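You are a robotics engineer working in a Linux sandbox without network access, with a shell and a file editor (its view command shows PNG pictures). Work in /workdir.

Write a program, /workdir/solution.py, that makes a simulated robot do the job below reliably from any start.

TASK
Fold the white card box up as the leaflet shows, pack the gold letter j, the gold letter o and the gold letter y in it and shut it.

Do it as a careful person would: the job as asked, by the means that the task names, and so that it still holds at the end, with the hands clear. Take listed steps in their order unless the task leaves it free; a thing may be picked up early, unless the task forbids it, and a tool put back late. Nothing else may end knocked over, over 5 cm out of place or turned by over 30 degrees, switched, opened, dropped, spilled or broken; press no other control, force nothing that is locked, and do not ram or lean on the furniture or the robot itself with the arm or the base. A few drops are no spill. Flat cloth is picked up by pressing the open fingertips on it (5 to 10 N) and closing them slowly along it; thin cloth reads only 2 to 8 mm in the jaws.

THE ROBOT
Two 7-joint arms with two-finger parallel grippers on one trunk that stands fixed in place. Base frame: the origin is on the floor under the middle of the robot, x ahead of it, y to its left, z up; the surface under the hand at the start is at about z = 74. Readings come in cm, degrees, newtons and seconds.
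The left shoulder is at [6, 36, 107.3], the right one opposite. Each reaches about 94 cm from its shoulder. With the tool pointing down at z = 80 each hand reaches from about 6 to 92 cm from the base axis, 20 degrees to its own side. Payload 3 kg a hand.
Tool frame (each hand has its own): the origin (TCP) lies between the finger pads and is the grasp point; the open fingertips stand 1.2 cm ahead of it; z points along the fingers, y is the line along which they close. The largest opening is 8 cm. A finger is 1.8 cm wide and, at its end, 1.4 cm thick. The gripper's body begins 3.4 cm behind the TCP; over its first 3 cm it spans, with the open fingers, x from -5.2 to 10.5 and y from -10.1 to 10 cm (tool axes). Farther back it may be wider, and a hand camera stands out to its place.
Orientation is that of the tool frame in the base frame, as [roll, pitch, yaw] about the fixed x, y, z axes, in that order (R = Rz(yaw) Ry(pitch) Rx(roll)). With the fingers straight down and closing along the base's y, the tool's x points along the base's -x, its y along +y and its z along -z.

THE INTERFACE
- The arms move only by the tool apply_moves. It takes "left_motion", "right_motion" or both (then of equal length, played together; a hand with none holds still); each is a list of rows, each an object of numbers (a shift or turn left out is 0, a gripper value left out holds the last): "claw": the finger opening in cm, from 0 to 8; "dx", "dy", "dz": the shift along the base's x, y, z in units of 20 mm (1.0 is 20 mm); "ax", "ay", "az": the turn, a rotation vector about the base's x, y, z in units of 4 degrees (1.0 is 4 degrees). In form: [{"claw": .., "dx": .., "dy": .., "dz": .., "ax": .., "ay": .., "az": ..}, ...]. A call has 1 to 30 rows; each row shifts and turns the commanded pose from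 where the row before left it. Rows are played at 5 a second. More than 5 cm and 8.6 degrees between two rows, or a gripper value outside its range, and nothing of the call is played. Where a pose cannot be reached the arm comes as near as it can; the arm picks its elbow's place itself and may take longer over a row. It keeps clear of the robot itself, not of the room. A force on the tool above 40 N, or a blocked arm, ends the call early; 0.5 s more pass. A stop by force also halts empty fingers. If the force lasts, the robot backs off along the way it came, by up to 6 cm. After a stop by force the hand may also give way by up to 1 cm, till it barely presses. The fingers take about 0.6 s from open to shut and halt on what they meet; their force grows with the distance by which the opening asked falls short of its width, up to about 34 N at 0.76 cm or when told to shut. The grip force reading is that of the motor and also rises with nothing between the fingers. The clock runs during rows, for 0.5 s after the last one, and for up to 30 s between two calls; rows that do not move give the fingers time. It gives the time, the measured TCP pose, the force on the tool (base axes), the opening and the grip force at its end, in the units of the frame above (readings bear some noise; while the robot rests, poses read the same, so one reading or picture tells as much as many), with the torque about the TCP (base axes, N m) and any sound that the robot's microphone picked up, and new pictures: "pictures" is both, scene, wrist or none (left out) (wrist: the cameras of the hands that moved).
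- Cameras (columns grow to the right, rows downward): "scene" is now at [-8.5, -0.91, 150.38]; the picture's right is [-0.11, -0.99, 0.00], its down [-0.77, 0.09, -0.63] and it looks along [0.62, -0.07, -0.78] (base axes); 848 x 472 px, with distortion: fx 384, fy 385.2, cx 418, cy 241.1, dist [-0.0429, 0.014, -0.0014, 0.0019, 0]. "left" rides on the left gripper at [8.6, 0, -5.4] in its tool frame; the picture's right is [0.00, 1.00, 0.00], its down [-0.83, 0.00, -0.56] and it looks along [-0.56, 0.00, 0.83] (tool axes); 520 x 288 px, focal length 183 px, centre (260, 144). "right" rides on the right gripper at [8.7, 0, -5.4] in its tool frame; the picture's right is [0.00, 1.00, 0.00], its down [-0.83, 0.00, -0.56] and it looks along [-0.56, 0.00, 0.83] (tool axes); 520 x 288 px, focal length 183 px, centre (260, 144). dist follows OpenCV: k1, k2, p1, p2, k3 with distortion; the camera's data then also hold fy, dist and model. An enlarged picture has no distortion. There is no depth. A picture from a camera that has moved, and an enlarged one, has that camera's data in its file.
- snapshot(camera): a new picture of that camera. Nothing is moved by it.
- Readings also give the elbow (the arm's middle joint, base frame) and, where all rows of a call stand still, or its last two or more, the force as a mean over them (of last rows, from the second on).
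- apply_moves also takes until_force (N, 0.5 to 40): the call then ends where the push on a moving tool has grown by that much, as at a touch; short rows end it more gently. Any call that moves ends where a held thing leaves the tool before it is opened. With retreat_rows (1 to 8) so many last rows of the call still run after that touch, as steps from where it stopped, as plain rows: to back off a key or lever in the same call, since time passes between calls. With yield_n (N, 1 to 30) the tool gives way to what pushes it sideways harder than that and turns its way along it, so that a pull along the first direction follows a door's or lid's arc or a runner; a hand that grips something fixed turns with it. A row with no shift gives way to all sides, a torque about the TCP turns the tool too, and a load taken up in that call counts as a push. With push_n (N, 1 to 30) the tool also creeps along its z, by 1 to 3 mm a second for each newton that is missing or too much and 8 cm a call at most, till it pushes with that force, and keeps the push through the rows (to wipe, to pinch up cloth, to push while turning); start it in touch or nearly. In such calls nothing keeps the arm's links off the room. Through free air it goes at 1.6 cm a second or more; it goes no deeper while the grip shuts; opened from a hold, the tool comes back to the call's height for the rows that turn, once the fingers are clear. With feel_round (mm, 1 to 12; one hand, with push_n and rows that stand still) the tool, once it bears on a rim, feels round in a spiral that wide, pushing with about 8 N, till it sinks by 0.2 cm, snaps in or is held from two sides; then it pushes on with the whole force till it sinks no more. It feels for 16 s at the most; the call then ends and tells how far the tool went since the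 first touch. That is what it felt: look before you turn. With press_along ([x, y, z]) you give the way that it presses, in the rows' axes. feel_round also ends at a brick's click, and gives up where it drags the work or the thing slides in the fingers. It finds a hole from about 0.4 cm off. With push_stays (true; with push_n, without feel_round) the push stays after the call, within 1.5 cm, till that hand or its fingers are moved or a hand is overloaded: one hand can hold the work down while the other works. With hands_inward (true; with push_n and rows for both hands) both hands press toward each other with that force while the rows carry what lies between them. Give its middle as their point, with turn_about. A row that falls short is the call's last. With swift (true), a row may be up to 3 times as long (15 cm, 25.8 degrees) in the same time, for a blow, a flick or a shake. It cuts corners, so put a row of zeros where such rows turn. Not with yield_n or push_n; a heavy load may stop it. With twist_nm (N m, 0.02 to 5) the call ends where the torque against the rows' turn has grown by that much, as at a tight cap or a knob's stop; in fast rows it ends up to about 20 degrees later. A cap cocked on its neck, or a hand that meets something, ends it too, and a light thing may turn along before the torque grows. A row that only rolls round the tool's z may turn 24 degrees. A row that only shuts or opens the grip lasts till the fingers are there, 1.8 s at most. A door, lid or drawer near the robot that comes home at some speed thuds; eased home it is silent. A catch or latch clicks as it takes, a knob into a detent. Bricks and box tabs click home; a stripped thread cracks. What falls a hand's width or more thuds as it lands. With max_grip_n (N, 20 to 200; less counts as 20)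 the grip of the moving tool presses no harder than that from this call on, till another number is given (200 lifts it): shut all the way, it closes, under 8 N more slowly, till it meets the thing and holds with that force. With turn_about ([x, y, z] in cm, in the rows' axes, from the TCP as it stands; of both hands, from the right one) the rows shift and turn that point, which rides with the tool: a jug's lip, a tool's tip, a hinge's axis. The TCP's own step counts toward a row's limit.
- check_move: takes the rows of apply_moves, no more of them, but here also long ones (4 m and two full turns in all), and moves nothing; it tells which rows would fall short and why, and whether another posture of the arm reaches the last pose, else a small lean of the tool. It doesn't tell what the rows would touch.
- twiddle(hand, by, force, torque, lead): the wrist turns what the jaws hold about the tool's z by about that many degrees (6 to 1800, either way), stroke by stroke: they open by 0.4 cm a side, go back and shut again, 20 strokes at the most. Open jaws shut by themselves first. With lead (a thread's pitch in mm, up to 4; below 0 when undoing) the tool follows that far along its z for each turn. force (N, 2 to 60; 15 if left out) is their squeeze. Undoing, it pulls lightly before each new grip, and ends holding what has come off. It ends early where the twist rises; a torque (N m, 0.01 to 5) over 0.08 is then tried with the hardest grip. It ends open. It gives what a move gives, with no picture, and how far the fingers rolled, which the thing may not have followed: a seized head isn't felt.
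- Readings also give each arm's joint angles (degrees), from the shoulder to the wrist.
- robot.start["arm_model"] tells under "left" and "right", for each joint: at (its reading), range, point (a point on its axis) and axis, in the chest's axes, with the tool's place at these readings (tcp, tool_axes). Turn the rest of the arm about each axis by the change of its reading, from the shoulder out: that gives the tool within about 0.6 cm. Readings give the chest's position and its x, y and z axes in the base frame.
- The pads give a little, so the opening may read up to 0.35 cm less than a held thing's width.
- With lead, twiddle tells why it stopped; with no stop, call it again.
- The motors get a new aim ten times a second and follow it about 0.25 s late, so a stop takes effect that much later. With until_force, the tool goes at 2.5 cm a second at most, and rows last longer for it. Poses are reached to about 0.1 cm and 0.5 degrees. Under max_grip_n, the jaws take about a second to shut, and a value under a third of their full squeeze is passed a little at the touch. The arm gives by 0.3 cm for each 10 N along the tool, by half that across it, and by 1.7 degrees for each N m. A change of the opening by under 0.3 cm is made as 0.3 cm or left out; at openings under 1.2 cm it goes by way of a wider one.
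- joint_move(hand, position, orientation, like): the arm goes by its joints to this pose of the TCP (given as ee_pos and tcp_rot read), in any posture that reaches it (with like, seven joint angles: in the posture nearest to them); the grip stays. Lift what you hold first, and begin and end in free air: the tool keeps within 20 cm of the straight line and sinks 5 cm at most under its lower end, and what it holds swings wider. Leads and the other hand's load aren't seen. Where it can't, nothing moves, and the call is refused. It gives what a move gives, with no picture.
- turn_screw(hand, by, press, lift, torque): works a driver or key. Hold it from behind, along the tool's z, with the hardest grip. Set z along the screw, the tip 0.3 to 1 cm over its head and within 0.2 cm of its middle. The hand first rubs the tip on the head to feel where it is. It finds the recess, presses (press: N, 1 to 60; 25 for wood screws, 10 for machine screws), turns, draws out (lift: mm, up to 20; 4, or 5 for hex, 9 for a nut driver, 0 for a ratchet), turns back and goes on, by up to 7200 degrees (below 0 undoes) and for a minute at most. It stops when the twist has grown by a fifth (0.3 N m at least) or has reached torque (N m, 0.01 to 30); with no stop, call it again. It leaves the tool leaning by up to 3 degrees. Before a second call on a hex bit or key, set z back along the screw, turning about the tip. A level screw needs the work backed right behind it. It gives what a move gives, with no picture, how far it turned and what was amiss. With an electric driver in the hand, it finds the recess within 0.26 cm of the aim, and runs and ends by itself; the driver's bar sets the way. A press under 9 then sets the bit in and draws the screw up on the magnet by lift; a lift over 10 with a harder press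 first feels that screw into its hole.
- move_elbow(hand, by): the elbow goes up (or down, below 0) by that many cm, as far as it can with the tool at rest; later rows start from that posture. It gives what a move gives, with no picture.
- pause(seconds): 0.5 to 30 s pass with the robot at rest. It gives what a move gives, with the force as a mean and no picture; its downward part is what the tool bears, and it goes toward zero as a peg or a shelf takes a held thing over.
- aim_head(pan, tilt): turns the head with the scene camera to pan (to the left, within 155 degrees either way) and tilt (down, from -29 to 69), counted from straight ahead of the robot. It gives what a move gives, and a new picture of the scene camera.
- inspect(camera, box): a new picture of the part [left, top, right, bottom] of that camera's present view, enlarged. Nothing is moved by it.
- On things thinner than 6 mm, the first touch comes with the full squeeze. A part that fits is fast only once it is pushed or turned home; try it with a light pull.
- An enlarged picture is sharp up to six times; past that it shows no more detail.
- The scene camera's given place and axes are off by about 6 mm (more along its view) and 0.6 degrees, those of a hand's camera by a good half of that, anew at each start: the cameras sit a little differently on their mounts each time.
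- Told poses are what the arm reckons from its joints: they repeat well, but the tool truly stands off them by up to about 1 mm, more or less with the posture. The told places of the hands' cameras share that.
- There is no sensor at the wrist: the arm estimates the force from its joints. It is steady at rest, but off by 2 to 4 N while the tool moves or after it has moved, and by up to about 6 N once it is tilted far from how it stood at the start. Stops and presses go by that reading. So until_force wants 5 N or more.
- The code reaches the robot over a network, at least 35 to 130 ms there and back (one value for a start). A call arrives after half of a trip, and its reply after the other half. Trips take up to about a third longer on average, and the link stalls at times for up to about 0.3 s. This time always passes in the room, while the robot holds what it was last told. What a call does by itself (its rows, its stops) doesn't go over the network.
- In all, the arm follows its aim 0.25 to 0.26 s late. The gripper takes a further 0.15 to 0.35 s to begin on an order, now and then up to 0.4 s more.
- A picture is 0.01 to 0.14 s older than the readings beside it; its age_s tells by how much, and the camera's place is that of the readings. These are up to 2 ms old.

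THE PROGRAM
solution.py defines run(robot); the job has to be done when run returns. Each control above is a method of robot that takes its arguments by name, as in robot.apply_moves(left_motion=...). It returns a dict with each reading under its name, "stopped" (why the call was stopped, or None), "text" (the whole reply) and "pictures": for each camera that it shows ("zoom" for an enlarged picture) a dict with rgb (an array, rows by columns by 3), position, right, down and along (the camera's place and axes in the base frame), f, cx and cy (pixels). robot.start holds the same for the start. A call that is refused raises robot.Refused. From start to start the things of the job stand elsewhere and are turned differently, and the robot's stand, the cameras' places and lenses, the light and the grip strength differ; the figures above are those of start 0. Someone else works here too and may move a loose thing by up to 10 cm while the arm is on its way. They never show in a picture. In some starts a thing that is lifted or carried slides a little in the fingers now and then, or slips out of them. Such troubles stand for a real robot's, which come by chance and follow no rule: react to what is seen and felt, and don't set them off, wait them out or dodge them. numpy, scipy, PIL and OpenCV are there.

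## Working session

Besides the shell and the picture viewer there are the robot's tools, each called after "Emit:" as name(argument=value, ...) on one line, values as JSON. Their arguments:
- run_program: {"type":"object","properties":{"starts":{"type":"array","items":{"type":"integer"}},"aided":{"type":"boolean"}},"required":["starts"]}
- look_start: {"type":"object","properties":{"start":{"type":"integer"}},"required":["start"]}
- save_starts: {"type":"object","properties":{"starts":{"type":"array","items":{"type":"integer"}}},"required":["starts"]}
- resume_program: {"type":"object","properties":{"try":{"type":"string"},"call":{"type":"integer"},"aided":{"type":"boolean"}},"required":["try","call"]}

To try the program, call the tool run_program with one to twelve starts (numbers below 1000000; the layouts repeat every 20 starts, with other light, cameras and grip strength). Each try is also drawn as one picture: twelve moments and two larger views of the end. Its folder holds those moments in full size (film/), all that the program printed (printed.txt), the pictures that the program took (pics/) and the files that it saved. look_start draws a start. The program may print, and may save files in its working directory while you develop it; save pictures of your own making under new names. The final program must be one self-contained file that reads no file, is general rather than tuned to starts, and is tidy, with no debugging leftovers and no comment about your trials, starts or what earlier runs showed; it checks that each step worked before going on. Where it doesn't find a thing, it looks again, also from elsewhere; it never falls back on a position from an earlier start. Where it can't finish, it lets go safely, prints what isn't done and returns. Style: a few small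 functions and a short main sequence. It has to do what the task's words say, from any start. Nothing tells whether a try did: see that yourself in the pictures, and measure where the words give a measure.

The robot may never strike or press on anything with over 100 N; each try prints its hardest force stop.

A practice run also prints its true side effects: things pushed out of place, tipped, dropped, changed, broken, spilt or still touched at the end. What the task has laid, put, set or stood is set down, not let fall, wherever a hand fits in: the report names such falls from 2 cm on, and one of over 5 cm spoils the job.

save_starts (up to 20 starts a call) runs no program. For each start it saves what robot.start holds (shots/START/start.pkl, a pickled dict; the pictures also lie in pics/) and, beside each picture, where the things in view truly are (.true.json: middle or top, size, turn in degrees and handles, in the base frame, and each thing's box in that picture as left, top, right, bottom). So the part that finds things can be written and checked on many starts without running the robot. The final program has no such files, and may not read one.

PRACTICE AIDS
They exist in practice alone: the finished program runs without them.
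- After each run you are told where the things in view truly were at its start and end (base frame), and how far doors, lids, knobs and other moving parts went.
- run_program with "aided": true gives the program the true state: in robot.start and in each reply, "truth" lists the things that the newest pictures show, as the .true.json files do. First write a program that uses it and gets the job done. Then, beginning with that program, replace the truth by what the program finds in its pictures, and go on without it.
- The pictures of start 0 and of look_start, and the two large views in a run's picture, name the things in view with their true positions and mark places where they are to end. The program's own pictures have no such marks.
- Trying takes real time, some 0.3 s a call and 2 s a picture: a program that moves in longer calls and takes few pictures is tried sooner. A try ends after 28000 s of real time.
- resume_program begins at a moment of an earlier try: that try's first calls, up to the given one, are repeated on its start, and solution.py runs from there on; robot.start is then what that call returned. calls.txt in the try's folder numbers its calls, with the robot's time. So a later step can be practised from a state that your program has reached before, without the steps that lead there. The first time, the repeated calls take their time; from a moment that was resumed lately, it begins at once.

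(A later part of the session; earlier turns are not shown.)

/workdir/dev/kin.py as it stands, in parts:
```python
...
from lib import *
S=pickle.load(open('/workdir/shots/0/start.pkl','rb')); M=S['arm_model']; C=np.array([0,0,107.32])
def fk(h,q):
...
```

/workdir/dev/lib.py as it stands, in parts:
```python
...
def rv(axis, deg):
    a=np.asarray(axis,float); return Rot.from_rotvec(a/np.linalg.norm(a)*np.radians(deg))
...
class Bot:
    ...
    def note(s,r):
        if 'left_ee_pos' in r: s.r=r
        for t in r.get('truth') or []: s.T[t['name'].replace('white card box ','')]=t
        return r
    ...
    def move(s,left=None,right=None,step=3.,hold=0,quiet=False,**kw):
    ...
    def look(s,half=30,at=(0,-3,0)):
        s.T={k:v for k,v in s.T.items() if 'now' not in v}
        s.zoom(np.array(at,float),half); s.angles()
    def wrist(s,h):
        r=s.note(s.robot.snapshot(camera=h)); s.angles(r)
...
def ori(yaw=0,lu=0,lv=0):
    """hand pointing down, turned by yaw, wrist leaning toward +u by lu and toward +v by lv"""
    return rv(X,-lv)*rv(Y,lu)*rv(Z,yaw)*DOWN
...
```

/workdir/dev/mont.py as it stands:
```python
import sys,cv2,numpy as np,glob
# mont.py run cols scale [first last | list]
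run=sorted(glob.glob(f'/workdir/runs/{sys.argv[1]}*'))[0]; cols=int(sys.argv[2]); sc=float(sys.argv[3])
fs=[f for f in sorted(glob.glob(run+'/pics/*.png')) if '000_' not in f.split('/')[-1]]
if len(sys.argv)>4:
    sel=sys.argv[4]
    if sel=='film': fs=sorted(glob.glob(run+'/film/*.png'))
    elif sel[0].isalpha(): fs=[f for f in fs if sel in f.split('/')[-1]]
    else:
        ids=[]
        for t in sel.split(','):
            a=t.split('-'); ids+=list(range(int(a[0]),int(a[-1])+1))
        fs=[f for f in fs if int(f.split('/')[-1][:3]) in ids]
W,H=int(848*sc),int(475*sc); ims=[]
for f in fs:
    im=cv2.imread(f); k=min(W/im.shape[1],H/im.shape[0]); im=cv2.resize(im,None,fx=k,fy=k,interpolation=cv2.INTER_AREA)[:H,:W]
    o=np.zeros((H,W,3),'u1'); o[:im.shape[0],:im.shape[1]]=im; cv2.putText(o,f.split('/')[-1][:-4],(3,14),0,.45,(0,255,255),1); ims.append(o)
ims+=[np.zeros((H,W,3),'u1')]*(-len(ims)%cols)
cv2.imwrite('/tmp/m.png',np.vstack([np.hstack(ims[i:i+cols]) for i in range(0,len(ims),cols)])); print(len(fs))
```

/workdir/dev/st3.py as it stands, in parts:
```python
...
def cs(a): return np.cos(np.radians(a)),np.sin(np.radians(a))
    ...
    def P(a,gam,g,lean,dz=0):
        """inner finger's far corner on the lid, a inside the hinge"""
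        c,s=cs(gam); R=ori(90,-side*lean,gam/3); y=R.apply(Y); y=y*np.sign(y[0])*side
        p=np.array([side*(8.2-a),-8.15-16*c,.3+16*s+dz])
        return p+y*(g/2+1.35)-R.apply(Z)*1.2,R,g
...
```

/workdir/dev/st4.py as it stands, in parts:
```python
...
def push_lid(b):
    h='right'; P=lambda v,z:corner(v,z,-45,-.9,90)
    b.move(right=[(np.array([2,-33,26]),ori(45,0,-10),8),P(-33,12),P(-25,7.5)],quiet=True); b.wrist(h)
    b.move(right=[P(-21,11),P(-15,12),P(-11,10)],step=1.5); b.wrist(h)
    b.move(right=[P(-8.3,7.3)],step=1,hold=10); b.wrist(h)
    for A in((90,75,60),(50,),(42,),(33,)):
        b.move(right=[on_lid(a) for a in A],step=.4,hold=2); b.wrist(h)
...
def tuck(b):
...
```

Emit:
resume_program(try="056_start0", call=209, aided=true)

```text
start 0: the program ran to its end; ended at 476 s after 49 calls; force stops 1, the hardest at 46 N; side effects: letter box lid is still touched; letter box flap is still touched; picture: runs/057_start0/film.png
truly, at the start (base frame, cm): white card box middle [56.5, -11.9, 75.3], turned 177.0 degrees; gold letter j middle [72.7, 12.4, 76.0], turned -86.0 degrees; white card box inside top [56.5, -12.1, 75.5], turned 177.0 degrees; gold letter o middle [58.1, 14.6, 76.0], turned -97.0 degrees; gold letter y middle [49.2, 15.1, 76.0], turned -148.0 degrees; white card box right side middle [45.2, -11.4, 75.3], turned to -0.0 degrees (shut 90.0, open 0.0); white card box right back ear middle [44.7, -22.1, 75.3], turned to 0.0 degrees (shut 90.0, open 0.0); white card box back wall middle [56.0, -22.7, 75.3], turned to -0.0 degrees (shut 90.0, open 0.0); red t-shirt middle [76.0, 37.5, 77.6], its own corners (two of the hem, then the upper outer ends) [[75.6, 45.4, 74.5], [76.4, 38.2, 74.5], [66.2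, 32.6, 74.5], [83.7, 43.0, 74.5]], the middle of its top edge [73.7, 29.1, 74.9], 20% lying open; shirt basket middle [75.1, 37.8, 78.0], turned -180.0 degrees; white card box right front ear middle [45.7, -0.6, 75.3], turned to -0.0 degrees (shut 90.0, open 0.0); white card box right lid wing middle [45.3, -32.9, 75.3], turned to 0.0 degrees (shut 90.0, open 0.0); white card box front wall middle [57.0, -1.1, 75.3], turned to -0.0 degrees (shut 90.0, open 0.0); white card box lid middle [55.5, -33.0, 75.3], turned to 0.0 degrees (shut 90.0, open 0.0); white card box left side middle [67.8, -12.5, 75.3], turned to -0.0 degrees (shut 90.0, open 0.0); packing board middle [67.2, -15.1, 74.6], turned -93.0 degrees
truly, at the end (base frame, cm): white card box middle [62.4, -45.9, 86.4], turned 148.0 degrees; gold letter j middle [72.7, 12.4, 76.0], turned -86.0 degrees; white card box inside top [62.4, -45.8, 86.6], turned 148.0 degrees; gold letter o middle [58.1, 14.5, 76.0], turned -97.0 degrees; gold letter y middle [49.2, 15.1, 76.0], turned -148.0 degrees; white card box lid middle [62.3, -45.9, 106.7], turned to -2.5 degrees (shut 90.0, open 0.0); white card box back wall middle [61.2, -47.7, 96.7], turned to 34.0 degrees (shut 90.0, open 0.0); white card box right lid wing middle [56.4, -39.7, 106.6], turned to 87.3 degrees (shut 90.0, open 0.0); white card box left lid wing middle [70.4, -48.5, 106.7], turned to 88.3 degrees (shut 90.0, open 0.0); white card box right back ear middle [57.3, -43.0, 94.9], turned to 85.1 degrees (shut 90.0, open 0.0); white card box left back ear middle [67.1, -49.1, 94.9], turned to 85.8 degrees (shut 90.0, open 0.0); white card box right side middle [56.3, -39.2, 87.3], turned to 88.9 degrees (shut 90.0, open 0.0); white card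 box left side middle [71.0, -48.3, 87.3], turned to 89.5 degrees (shut 90.0, open 0.0); white card box inner wall middle [65.1, -41.5, 80.3], turned to 94.3 degrees (shut 90.0, open 0.0); white card box wall top middle [66.4, -39.4, 80.9], turned to 84.9 degrees (shut 90.0, open 0.0); white card box front wall middle [65.2, -41.4, 79.6], turned to 89.5 degrees (shut 90.0, open 0.0)
truly, parts that move: white card box right side turns from 90 (shut) to 0 (open) degrees: -0 at the start, -0 to 89 on the way, 88.9 at the end; white card box right back ear turns from 90 (shut) to 0 (open) degrees: 0 at the start, 0 to 91 on the way, 85.1 at the end; white card box back wall turns from 90 (shut) to 0 (open) degrees: -0 at the start, -0.8 to 90.5 on the way, 34 at the end; white card box right front ear turns from 90 (shut) to 0 (open) degrees: -0 at the start, -0 to 90.4 on the way, 89.6 at the end; white card box right lid wing turns from 90 (shut) to 0 (open) degrees: 0 at the start, 0 to 149.2 on the way, 87.3 at the end; white card box front wall turns from 90 (shut) to 0 (open) degrees: -0 at the start, -0 to 90.2 on the way, 89.5 at the end; white card box lid turns from 90 (shut) to 0 (open) degrees: 0 at the start, -34 to 16 on the way, -2.5 at the end; white card box left side turns from 90 (shut) to 0 (open) degrees: -0 at the start, -0 to 90.1 on the way, 89.5 at the end
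 rs=89 wt=82 @0.0,0.0,0
r 4.9 -5.1 22.3 e -0.1 0.1 -0.1 F -3 -1 1 g0.28 
    bw=81 fw=90 iw=97 llw=88 ls=90 lid=16 lf=43 rfe=90 rlw=87 rs=89 wt=82 @0.0,0.0,0
    fw=90 iw=97 lbe=85 llw=88 ls=90 lid=6 lf=60 rbe=89 rfe=90 rs=89 wt=82 @0.0,0.0,0
    bw=30 fw=90 iw=96 llw=88 ls=90 lid=6 lf=60 rbe=89 rfe=90 rlw=87 rs=89 wt=83 @0.0,0.0,0
r -0.0 -12.7 10.3 e -0.0 -0.2 0.0 F -2 -6 0 g7.97 
    bw=90 fw=90 iw=96 lbe=90 llw=88 ls=90 lid=-34 lf=169 rbe=90 rfe=90 rlw=87 wt=83 @-0.0,0.1,0
r 0.3 -11.5 9.5 e 0.3 -1.7 2.0 F -1 3 -0 g7.97 
   STOP stopped in row 4 (right hand): the force on the tool passed its limit  []
    bw=62 fw=90 iw=94 lbe=88 llw=88 ls=90 lid=-8 lf=172 rbe=90 rfe=90 rlw=87 wt=85 @0.2,3.2,0 tilt2
r 0.0 -8.2 8.8 e 0.0 -0.2 0.0 F -1 0 1 g7.97 
    bw=62 fw=90 iw=94 lbe=88 llw=88 ls=90 lid=-6 lf=172 rfe=90 rlw=87 rs=89 wt=85 @-0.0,6.7,0
r 0.0 -7.7 8.6 e 0.0 -0.2 0.1 F -1 1 4 g7.97 
    bw=57 fw=90 iw=94 lbe=87 llw=88 ls=90 lid=-1 lf=172 rfe=90 rlw=87 rs=89 wt=85 @-0.2,7.7,0
r 0.0 -5.9 9.4 e 0.0 -0.1 -0.0 F -1 2 0 g7.97 
    bw=58 fw=90 iw=94 lbe=88 llw=88 ls=90 lid=-4 lf=172 rbe=90 rlw=87 rs=89 wt=85 @-0.1,9.0,0 tilt2
r 0.0 -5.6 9.0 e 0.0 -0.1 -0.0 F -1 1 0 g7.97 
    bw=60 fw=90 iw=94 lbe=88 llw=88 ls=90 lid=-5 lf=172 rlw=87 rs=89 wt=85 @-0.1,9.4,0 tilt1
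    bw=61 fw=90 iw=94 lbe=88 llw=88 ls=90 lid=-5 lf=172 rbe=90 rlw=87 rs=89 wt=85 @-0.1,9.3,0 tilt1
r 0.0 -5.4 8.7 e 0.0 -0.1 0.1 F 0 1 3 g7.97 
    bw=58 fw=90 iw=94 lbe=88 llw=88 ls=90 lid=-2 lf=172 rbe=90 rlw=87 rs=89 wt=85 @-0.0,9.8,0
l -0.0 7.5 9.3 e -0.0 -0.0 -0.0 F -1 -2 0 g7.97 
    bw=56 fw=90 lbe=87 llw=88 ls=90 lf=172 rbe=89 rlw=87 rs=89 @-0.1,10.1,0
l -0.0 7.7 7.7 e -0.0 -0.1 0.0 F -2 -1 0 g7.97 
r 0.0 -5.3 8.2 e 0.0 -0.2 0.1 F -2 0 4 g7.97 
    bw=51 fw=90 lbe=87 llw=88 ls=90 lid=4 lf=172 rbe=89 rlw=87 rs=89 @0.0,10.5,0
l -0.0 8.1 7.5 e -0.0 -0.1 -0.0 F -3 -0 0 g7.97 
r -0.0 -5.1 7.9 e -0.0 -0.1 0.1 F -2 0 3 g7.97 
    bw=46 fw=90 lbe=86 llw=88 ls=90 lid=10 lf=172 rbe=89 rlw=87 rs=89 @0.0,11.0,0
    bw=45 fw=90 lbe=86 llw=88 ls=90 lid=11 lf=172 rbe=89 rlw=87 rs=89 @0.0,11.1,0
l -0.1 5.0 6.6 e -0.1 -0.1 -0.0 F -2 1 1 g7.97 
    bw=45 fw=90 lbe=86 llw=88 ls=90 lid=11 lf=172 rbe=89 rlw=87 rs=89 @0.0,11.1,0
    bw=40 fw=90 lbe=86 llw=88 ls=90 lid=-2 lf=172 rbe=85 rlw=87 rs=89 @-0.0,9.7,0 tilt18
    bw=34 fw=90 iw=94 lbe=86 llw=88 ls=90 lid=-2 lf=172 rbe=85 rlw=87 rs=89 wt=85 @11.1,-33.7,-30 tilt70
    bw=34 fw=90 iw=94 lbe=86 llw=88 ls=90 lid=-2 rbe=85 rlw=87 rs=89 wt=85 @11.1,-33.7,-30 tilt70
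```

```bash
cd /workdir; head -12 runs/057_start0/printed.txt | cut -c1-140; python3 dev/mont.py 057 3 0.6 film
```

```text
   SHORT left [-0.09  0.16 -0.87]
wall top -0.03178707056028429
l 0.2 8.2 7.1 e 0.0 -0.0 -0.0 F -4 1 15 g7.96 
r 4.9 -29.2 5.7 e -0.1 0.1 -0.0 F -3 3 0 g0.28 
    fw=90 iw=98 lfe=90 llw=88 ls=90 lid=5 lf=62 rfe=90 rlw=87 rs=89 wt=82 @0.0,0.0,0
r 4.9 -5.1 22.3 e -0.1 0.1 -0.1 F -3 -1 1 g0.28 
    bw=81 fw=90 iw=97 llw=88 ls=90 lid=16 lf=43 rfe=90 rlw=87 rs=89 wt=82 @0.0,0.0,0
    fw=90 iw=97 lbe=85 llw=88 ls=90 lid=6 lf=60 rbe=89 rfe=90 rs=89 wt=82 @0.0,0.0,0
    bw=30 fw=90 iw=96 llw=88 ls=90 lid=6 lf=60 rbe=89 rfe=90 rlw=87 rs=89 wt=83 @0.0,0.0,0
r -0.0 -12.7 10.3 e -0.0 -0.2 0.0 F -2 -6 0 g7.97 
    bw=90 fw=90 iw=96 lbe=90 llw=88 ls=90 lid=-34 lf=169 rbe=90 rfe=90 rlw=87 wt=83 @-0.0,0.1,0
r 0.3 -11.5 9.5 e 0.3 -1.7 2.0 F -1 3 -0 g7.97 
12
```

View /tmp/m.png

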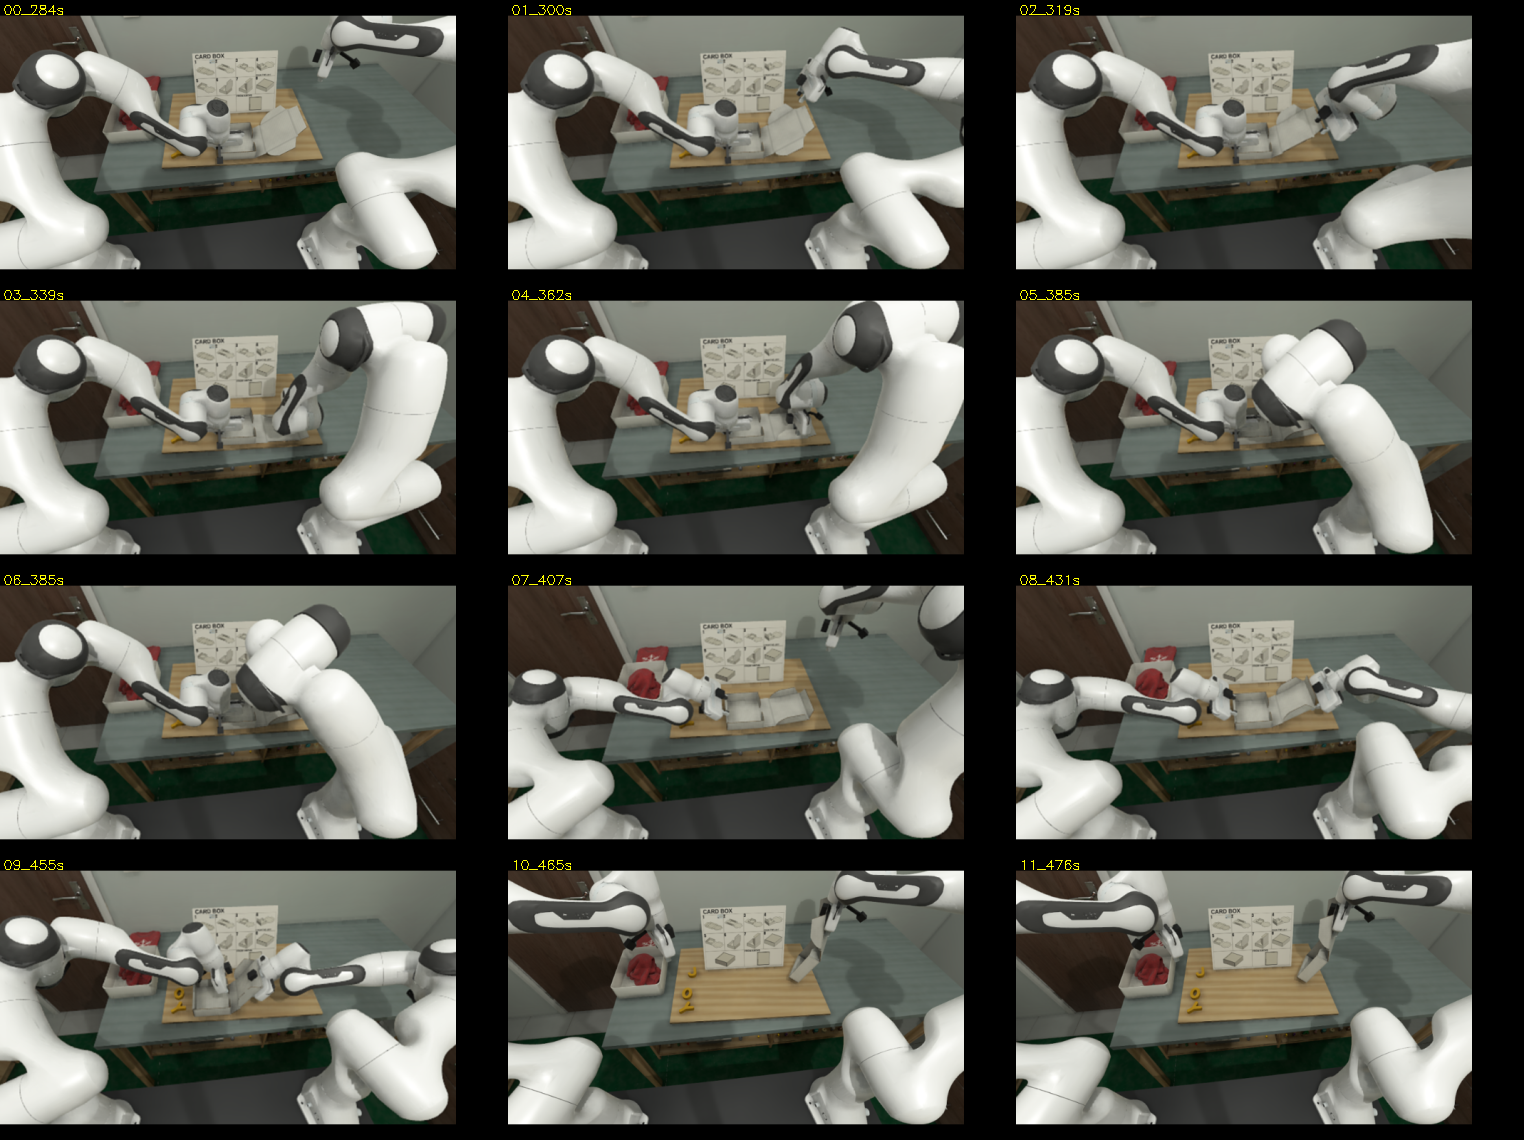

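```bash
cd /workdir; sed -n '210,226p' runs/057_start0/calls.txt | tr '\n' ';'
python3 - <<'E'
s=open('dev/st4.py').read()
s=s.replace("P(-33,12),P(-25,7.5)],quiet=True)","P(-36,10),P(-26,7)],quiet=True)")
s=s.replace("b.move(right=[P(-21,11),P(-15,12),P(-11,10)],step=1.5); b.wrist(h)","b.move(right=[P(-8.15-17.6*cs(a)[0],17.6*cs(a)[1]) for a in np.linspace(26,90,9)],step=1.5); b.wrist(h)")
open('dev/st4.py','w').write(s)
E
cat dev/st1.py dev/st2.py dev/st3.py dev/st4.py - <<'E' | dev/mk.sh
def run(robot):
    b=Bot(robot); b.O=np.array([52.5,-11.8,75.2]); b.F=rv(Z,-2)
    push_lid(b); tuck(b)
    b.move(right=([10,-35,30],ori(60)),left=([0,30,30],ori(-60)),quiet=True); b.look(); b.note(robot.pause(seconds=10)); b.look()
E
```

```text
210 398.7 s apply_moves;211 401.6 s apply_moves;212 402.4 s apply_moves;213 404.9 s apply_moves;214 406.6 s apply_moves;215 409.6 s apply_moves;216 411.9 s apply_moves;217 412.0 s snapshot;218 418.6 s apply_moves;219 421.9 s apply_moves;220 422.0 s snapshot;221 426.4 s apply_moves;222 426.4 s snapshot;223 431.4 s apply_moves;224 431.4 s snapshot;225 434.4 s apply_moves;226 434.5 s snapshot;
```

Emit:
resume_program(try="057_start0", call=222, aided=true)

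```text
start 0: the program ran to its end; ended at 480 s after 36 calls; force stops 0; side effects: none; picture: runs/058_start0/film.png
truly, at the start (base frame, cm): white card box middle [56.5, -11.9, 75.3], turned 177.0 degrees; gold letter j middle [72.7, 12.4, 76.0], turned -86.0 degrees; white card box inside top [56.5, -12.1, 75.5], turned 177.0 degrees; gold letter o middle [58.1, 14.6, 76.0], turned -97.0 degrees; gold letter y middle [49.2, 15.1, 76.0], turned -148.0 degrees; white card box right side middle [45.2, -11.4, 75.3], turned to -0.0 degrees (shut 90.0, open 0.0); white card box right back ear middle [44.7, -22.1, 75.3], turned to 0.0 degrees (shut 90.0, open 0.0); white card box back wall middle [56.0, -22.7, 75.3], turned to -0.0 degrees (shut 90.0, open 0.0); red t-shirt middle [76.0, 37.5, 77.6], its own corners (two of the hem, then the upper outer ends) [[75.6, 45.4, 74.5], [76.4, 38.2, 74.5], [66.2, 32.6, 74.5], [83.7, 43.0, 74.5]], the middle of its top edge [73.7, 29.1, 74.9], 20% lying open; shirt basket middle [75.1, 37.8, 78.0], turned -180.0 degrees; white card box right front ear middle [45.7, -0.6, 75.3], turned to -0.0 degrees (shut 90.0, open 0.0); white card box right lid wing middle [45.3, -32.9, 75.3], turned to 0.0 degrees (shut 90.0, open 0.0); white card box front wall middle [57.0, -1.1, 75.3], turned to -0.0 degrees (shut 90.0, open 0.0); white card box lid middle [55.5, -33.0, 75.3], turned to 0.0 degrees (shut 90.0, open 0.0); white card box left side middle [67.8, -12.5, 75.3], turned to -0.0 degrees (shut 90.0, open 0.0); packing board middle [67.2, -15.1, 74.6], turned -93.0 degrees
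truly, at the end (base frame, cm): white card box middle [52.6, -11.4, 75.3], turned 178.0 degrees; gold letter j middle [72.7, 12.4, 76.0], turned -86.0 degrees; gold letter o middle [58.1, 14.5, 76.0], turned -97.0 degrees; gold letter y middle [49.2, 15.1, 76.0], turned -148.0 degrees; white card box wall top middle [52.9, -3.6, 80.7], turned to 83.4 degrees (shut 90.0, open 0.0); white card box front wall middle [52.9, -3.3, 78.0], turned to 89.5 degrees (shut 90.0, open 0.0); white card box inner wall middle [52.9, -4.0, 78.1], turned to 95.8 degrees (shut 90.0, open 0.0); white card box right front ear middle [47.1, -3.4, 78.0], turned to 89.6 degrees (shut 90.0, open 0.0); white card box lid flap middle [52.8, -4.4, 78.0], turned to 86.0 degrees (shut 90.0, open 0.0); white card box lid middle [52.5, -12.2, 80.4], turned to 93.8 degrees (shut 90.0, open 0.0); white card box back wall middle [52.2, -19.7, 78.0], turned to 87.7 degrees (shut 90.0, open 0.0); red t-shirt middle [76.0, 37.5, 77.6], its own corners (two of the hem, then the upper outer ends) [[75.6, 45.4, 74.5], [76.4, 38.2, 74.5], [66.2, 32.6, 74.5], [83.7, 43.0, 74.5]], the middle of its top edge [73.7, 29.1, 74.9], 20% lying open; white card box right lid wing middle [44.3, -11.6, 78.4], turned to 88.0 degrees (shut 90.0, open 0.0); shirt basket middle [75.1, 37.8, 78.0], turned -180.0 degrees; white card box right side middle [43.9, -11.1, 78.0], turned to 89.5 degrees (shut 90.0, open 0.0); white card box left lid wing middle [60.8, -12.2, 78.4], turned to 88.2 degrees (shut 90.0, open 0.0)
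truly, parts that move: white card box right side turns from 90 (shut) to 0 (open) degrees: -0 at the start, -0 to 89.5 on the way, 89.5 at the end; white card box right back ear turns from 90 (shut) to 0 (open) degrees: 0 at the start, 0 to 93.1 on the way, 89.7 at the end; white card box back wall turns from 90 (shut) to 0 (open) degrees: -0 at the start, -0 to 90.6 on the way, 87.7 at the end; white card box right front ear turns from 90 (shut) to 0 (open) degrees: -0 at the start, -0 to 90.8 on the way, 89.6 at the end; white card box right lid wing turns from 90 (shut) to 0 (open) degrees: 0 at the start, 0 to 88 on the way, 88 at the end; white card box front wall turns from 90 (shut) to 0 (open) degrees: -0 at the start, -0 to 90.5 on the way, 89.5 at the end; white card box lid turns from 90 (shut) to 0 (open) degrees: 0 at the start, 0 to 93.9 on the way, 93.8 at the end; white card box left side turns from 90 (shut) to 0 (open) degrees: -0 at the start, -0 to 89.9 on the way, 89.8 at the end
    fw=90 iw=96 lbe=85 llw=88 ls=90 lid=6 lf=60 rbe=89 rfe=90 rlw=87 rs=89 wt=83 @0.0,0.0,0
r 0.0 -9.7 17.8 e 0.0 -0.1 0.0 F -0 1 -1 g7.97 
    bw=81 fw=90 iw=96 llw=88 ls=90 lid=13 lf=60 rbe=89 rfe=90 rlw=87 rs=89 wt=83 @0.0,0.0,0
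r 0.0 -9.8 7.5 e 0.0 -0.1 -0.0 F -1 -0 1 g7.97 
    bw=88 fw=90 iw=96 lbe=90 llw=88 ls=90 lid=11 rbe=89 rfe=90 rlw=87 rs=89 wt=83 @0.0,0.0,0
r 0.1 -8.1 8.8 e 0.1 -0.1 0.0 F -1 -2 2 g7.97 
    bw=90 fw=90 iw=96 lbe=90 llw=88 ls=90 lid=28 rbe=90 rfe=90 rlw=87 rs=89 wt=83 @0.0,0.0,0
r 0.1 -7.6 8.5 e 0.1 -0.1 0.1 F -3 -3 1 g8.00 
    bw=90 fw=90 iw=96 lbe=90 llw=88 ls=90 lid=38 lf=60 rbe=90 rfe=90 rlw=87 wt=83 @0.0,0.0,0
r 0.1 -5.9 9.4 e 0.1 -0.0 0.0 F -2 -3 -0 g7.97 
    bw=91 fw=90 iw=96 lbe=93 llw=88 lid=47 lf=60 rbe=93 rfe=91 rlw=87 rs=89 wt=83 @-0.0,0.1,0
r 0.1 -5.5 9.1 e 0.1 -0.0 0.1 F -2 -3 3 g7.97 
    bw=91 fw=90 iw=96 lbe=93 llw=88 ls=90 lid=54 lf=60 rbe=93 rfe=91 rlw=87 wt=83 @-0.0,0.1,0
   SHORT left [-0.1  -0.07 -0.55]
    bw=90 fw=90 lbe=90 llw=88 ls=90 lid=51 lf=60 rbe=90 rlw=87 rs=89 wt=83 @-0.0,0.5,0
r 0.1 -5.2 8.6 e 0.1 0.1 0.1 F -2 1 5 g7.97 
    bw=90 fw=90 lbe=90 llw=88 ls=90 lid=61 lf=60 rbe=90 rlw=87 rs=89 wt=83 @-0.0,0.5,0
l -0.1 7.6 9.4 e -0.1 -0.0 0.1 F -2 2 2 g7.97 
    bw=90 fw=90 iw=96 lbe=90 llw=88 ls=90 lid=64 lf=112 rbe=90 rlw=87 rs=89 wt=83 @-0.0,0.3,0
l -0.0 7.8 7.7 e -0.0 -0.0 0.0 F -2 3 0 g7.97 
r 0.1 -5.1 8.3 e 0.1 0.0 0.1 F -1 -0 3 g7.97 
    bw=90 fw=90 lbe=90 llw=88 ls=90 lid=69 lf=112 rbe=90 rlw=87 rs=89 wt=83 @-0.0,0.3,0
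l -0.0 8.1 7.6 e -0.0 0.0 0.1 F -1 3 -0 g7.97 
r 0.1 -5.0 8.0 e 0.1 0.0 0.2 F -2 0 4 g7.97 
    bw=90 fw=90 lbe=90 llw=88 ls=90 lid=74 lf=110 rbe=90 rlw=88 rs=89 wt=83 @-0.0,0.3,0
    bw=90 fw=90 iw=96 lbe=90 llw=88 ls=90 lid=76 lf=97 rbe=90 rlw=88 rs=89 wt=83 @-0.0,0.3,0
l -0.0 5.1 6.7 e -0.0 -0.0 0.1 F -2 1 0 g7.97 
    bw=88 fw=90 iw=96 lbe=90 llw=88 ls=90 lid=94 lf=86 rbe=90 rlw=88 rs=90 wt=83 @-0.0,0.4,0
    bw=88 fw=90 iw=96 lbe=90 llw=88 ls=90 lid=94 lf=86 rbe=90 rlw=88 rs=90 wt=83 @0.1,0.4,0
    bw=88 fw=90 iw=96 llw=88 ls=90 lid=94 lf=86 rfe=90 rlw=88 rs=90 wt=83 @0.1,0.4,0
    bw=88 fw=90 iw=96 llw=88 lid=94 lf=86 rfe=90 rlw=88 rs=90 wt=83 @0.1,0.4,0
```

```bash
cd /workdir
ls runs/058_start0/pics | tail -4; python3 dev/mont.py 058 2 0.9 zoom
```

```text
303_zoom.json
303_zoom.png
305_zoom.json
305_zoom.png
2
```

View /tmp/m.png

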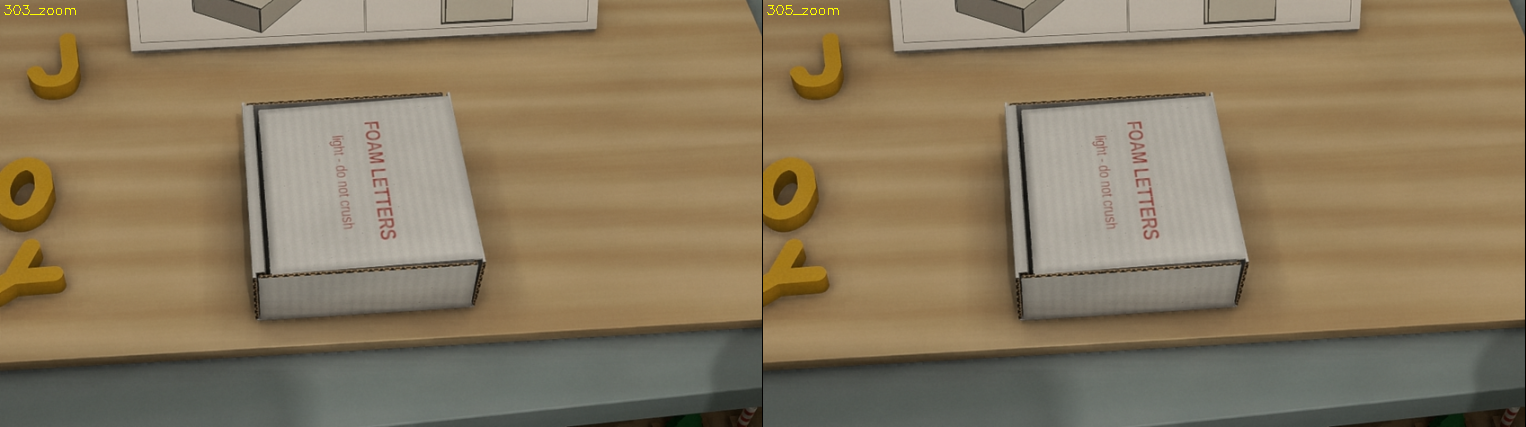

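```bash
cd /workdir
python3 - <<'E'
import json,glob,cv2,numpy as np,pickle
ims=[]
for s in range(20):
    im=cv2.imread(f'shots/{s}/pics/000_scene.png'); im=im[40:340,170:700]; im=cv2.resize(im,(400,226),interpolation=cv2.INTER_AREA); cv2.putText(im,str(s),(3,16),0,.6,(0,255,255),2); ims.append(im)
cv2.imwrite('/tmp/m.png',np.vstack([np.hstack(ims[i:i+4]) for i in range(0,20,4)]))
for s in range(20):
    T={}
    for f in glob.glob(f'shots/{s}/pics/*.true.json'):
        for t in json.load(open(f))['things']: T[t['name']]=t
    b=T['white card box']; a=np.radians(b['yaw']-180); c,sn=np.cos(a),np.sin(a)
    def B(t): d=np.array(t['centre'][:2])-b['centre'][:2]; return '%.0f,%.0f'%(c*d[0]+sn*d[1],-sn*d[0]+c*d[1])
    print(s,b['centre'],round((b['yaw'])%360-180),b.get('size'),*[f"{n[-1]}:{B(T[n])}" for n in sorted(T) if n.startswith('gold')],*[f"{n.split()[-1]}:{B(T[n])}" for n in sorted(T) if not n.startswith(('gold','white','goal'))])
print([(n,T[n].get('size')) for n in T if not n.startswith('white')])
st=pickle.load(open('shots/0/start.pkl','rb')); print(st.keys()); print({k:(v if k!='rgb' else v.shape) for k,v in st['pictures']['scene'].items()}); print({k:(v if k!='rgb' else v.shape) for k,v in st['pictures']['left'].items()})
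E
```

```text
0 [56.5, -11.9, 75.3] -3 [17.3, 16.3, 0.3] j:15,25 o:0,27 y:-9,27 board:11,-3 t-shirt:17,50 basket:16,51
1 [53.7, -10.5, 75.3] 4 [17.3, 16.3, 0.3] j:17,31 o:6,29 y:-3,32 leaflet:30,-2 board:14,-1
2 [56.1, -15.8, 75.3] 5 [17.3, 16.3, 0.3] j:13,26 o:-1,28 y:-14,29 leaflet:26,-3 board:11,-3
3 [62.8, -24.3, 75.3] 4 [17.3, 16.3, 0.3] j:14,27 o:22,32 y:-8,33
4 [57.3, -2.0, 75.3] -1 [17.3, 16.3, 0.3] j:11,31 o:-1,29 y:8,23 leaflet:26,-2 board:11,-3
5 [53.5, -14.7, 75.3] 0 [17.3, 16.3, 0.3] j:18,28 o:0,26 y:-10,26 leaflet:26,-3 board:11,-3
6 [44.9, -10.7, 75.3] -4 [17.3, 16.3, 0.3] j:15,29 o:-1,30 y:-10,27 leaflet:27,-2 board:11,-3 t-shirt:17,55 basket:16,55
7 [53.1, -7.3, 75.3] 0 [17.3, 16.3, 0.3] j:18,30 o:8,24 y:-14,25 board:11,-3
8 [60.2, -9.3, 75.3] 2 [17.3, 16.3, 0.3] j:19,29 o:0,27 y:11,25 leaflet:26,-3 board:11,-3
9 [51.1, -10.6, 75.3] -5 [17.3, 16.3, 0.3] j:7,36 o:-5,35 y:-17,32 leaflet:25,10 board:10,7
10 [68.0, -19.8, 75.3] 6 [17.3, 16.3, 0.3] j:18,31 o:2,24 y:-14,21 board:11,-3
11 [54.5, -9.1, 75.3] 4 [17.3, 16.3, 0.3] j:13,30 o:-1,28 y:-13,26 t-shirt:20,50 basket:19,51
12 [43.1, -17.3, 75.3] 0 [17.3, 16.3, 0.3] j:19,27 o:10,26 y:-11,30 leaflet:26,-3 board:11,-3 t-shirt:23,50 basket:22,50
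13 [61.3, -21.1, 75.3] -3 [17.3, 16.3, 0.3] j:15,25 o:-1,23 y:-13,23 t-shirt:17,50 basket:16,50
14 [52.7, -5.0, 75.3] 0 [17.3, 16.3, 0.3] j:11,24 o:-4,27 y:19,29 leaflet:26,-3 board:11,-3 t-shirt:23,52 basket:22,53
15 [47.0, -5.7, 75.3] -6 [17.3, 16.3, 0.3] j:11,26 o:0,23 y:-12,27 leaflet:27,-2 board:11,-3 t-shirt:14,50 basket:13,50
16 [67.6, -10.0, 75.3] 0 [17.3, 16.3, 0.3] j:12,26 o:3,24 y:-13,21 board:11,-3
17 [58.6, -14.7, 75.3] 1 [17.3, 16.3, 0.3] j:18,24 o:6,25 y:-4,24 board:11,-3 t-shirt:23,47
18 [48.3, -16.4, 75.3] 3 [17.3, 16.3, 0.3] j:21,31 o:12,24 y:-11,21 leaflet:28,2 board:12,2 t-shirt:25,53
19 [56.1, -10.0, 75.3] 3 [17.3, 16.3, 0.3] j:14,28 o:2,29 y:-6,28 leaflet:27,-2 board:11,-3
[('gold letter j', [4.5, 6.6, 1.6]), ('gold letter o', [4.8, 6.5, 1.6]), ('gold letter y', [4.8, 6.6, 1.6]), ('packing board', [72.0, 52.0, 1.2]), ('box leaflet', [42.0, 19.3, 26.5])]
dict_keys(['stopped', 'text', 'clock', 'left_ee_pos', 'left_tcp_rot', 'left_contact_force', 'left_moment', 'left_finger_gap', 'left_grasp_force', 'left_joint angles', 'left_elbow', 'right_ee_pos', 'right_tcp_rot', 'right_contact_force', 'right_moment', 'right_finger_gap', 'right_grasp_force', 'right_joint angles', 'right_elbow', 'chest position', 'chest axes', 'head pan, tilt', 'pictures', 'arm_model'])
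{'position': array([ -8.5 ,  -0.91, 150.38]), 'right': array([-0.1138, -0.9935,  0.    ]), 'down': array([-0.7748,  0.0887, -0.626 ]), 'along': array([ 0.6219, -0.0712, -0.7799]), 'f': 384.0, 'cx': 418.0, 'cy': 241.1, 'fy': 385.2, 'dist': array([-0.0429,  0.014 , -0.0014,  0.0019,  0.    ]), 'model': 'radial', 'age_s': 0.036, 'rgb': (472, 848, 3)}
{'position': array([ 48.43,  28.1 , 110.92]), 'right': array([-0.0018,  1.    ,  0.0013]), 'down': array([8.268e-01, 7.000e-04, 5.625e-01]), 'along': array([ 0.5625,  0.0021, -0.8268]), 'f': 182.8, 'cx': 260.0, 'cy': 144.0, 'age_s': 0.051, 'rgb': (288, 520, 3)}
```

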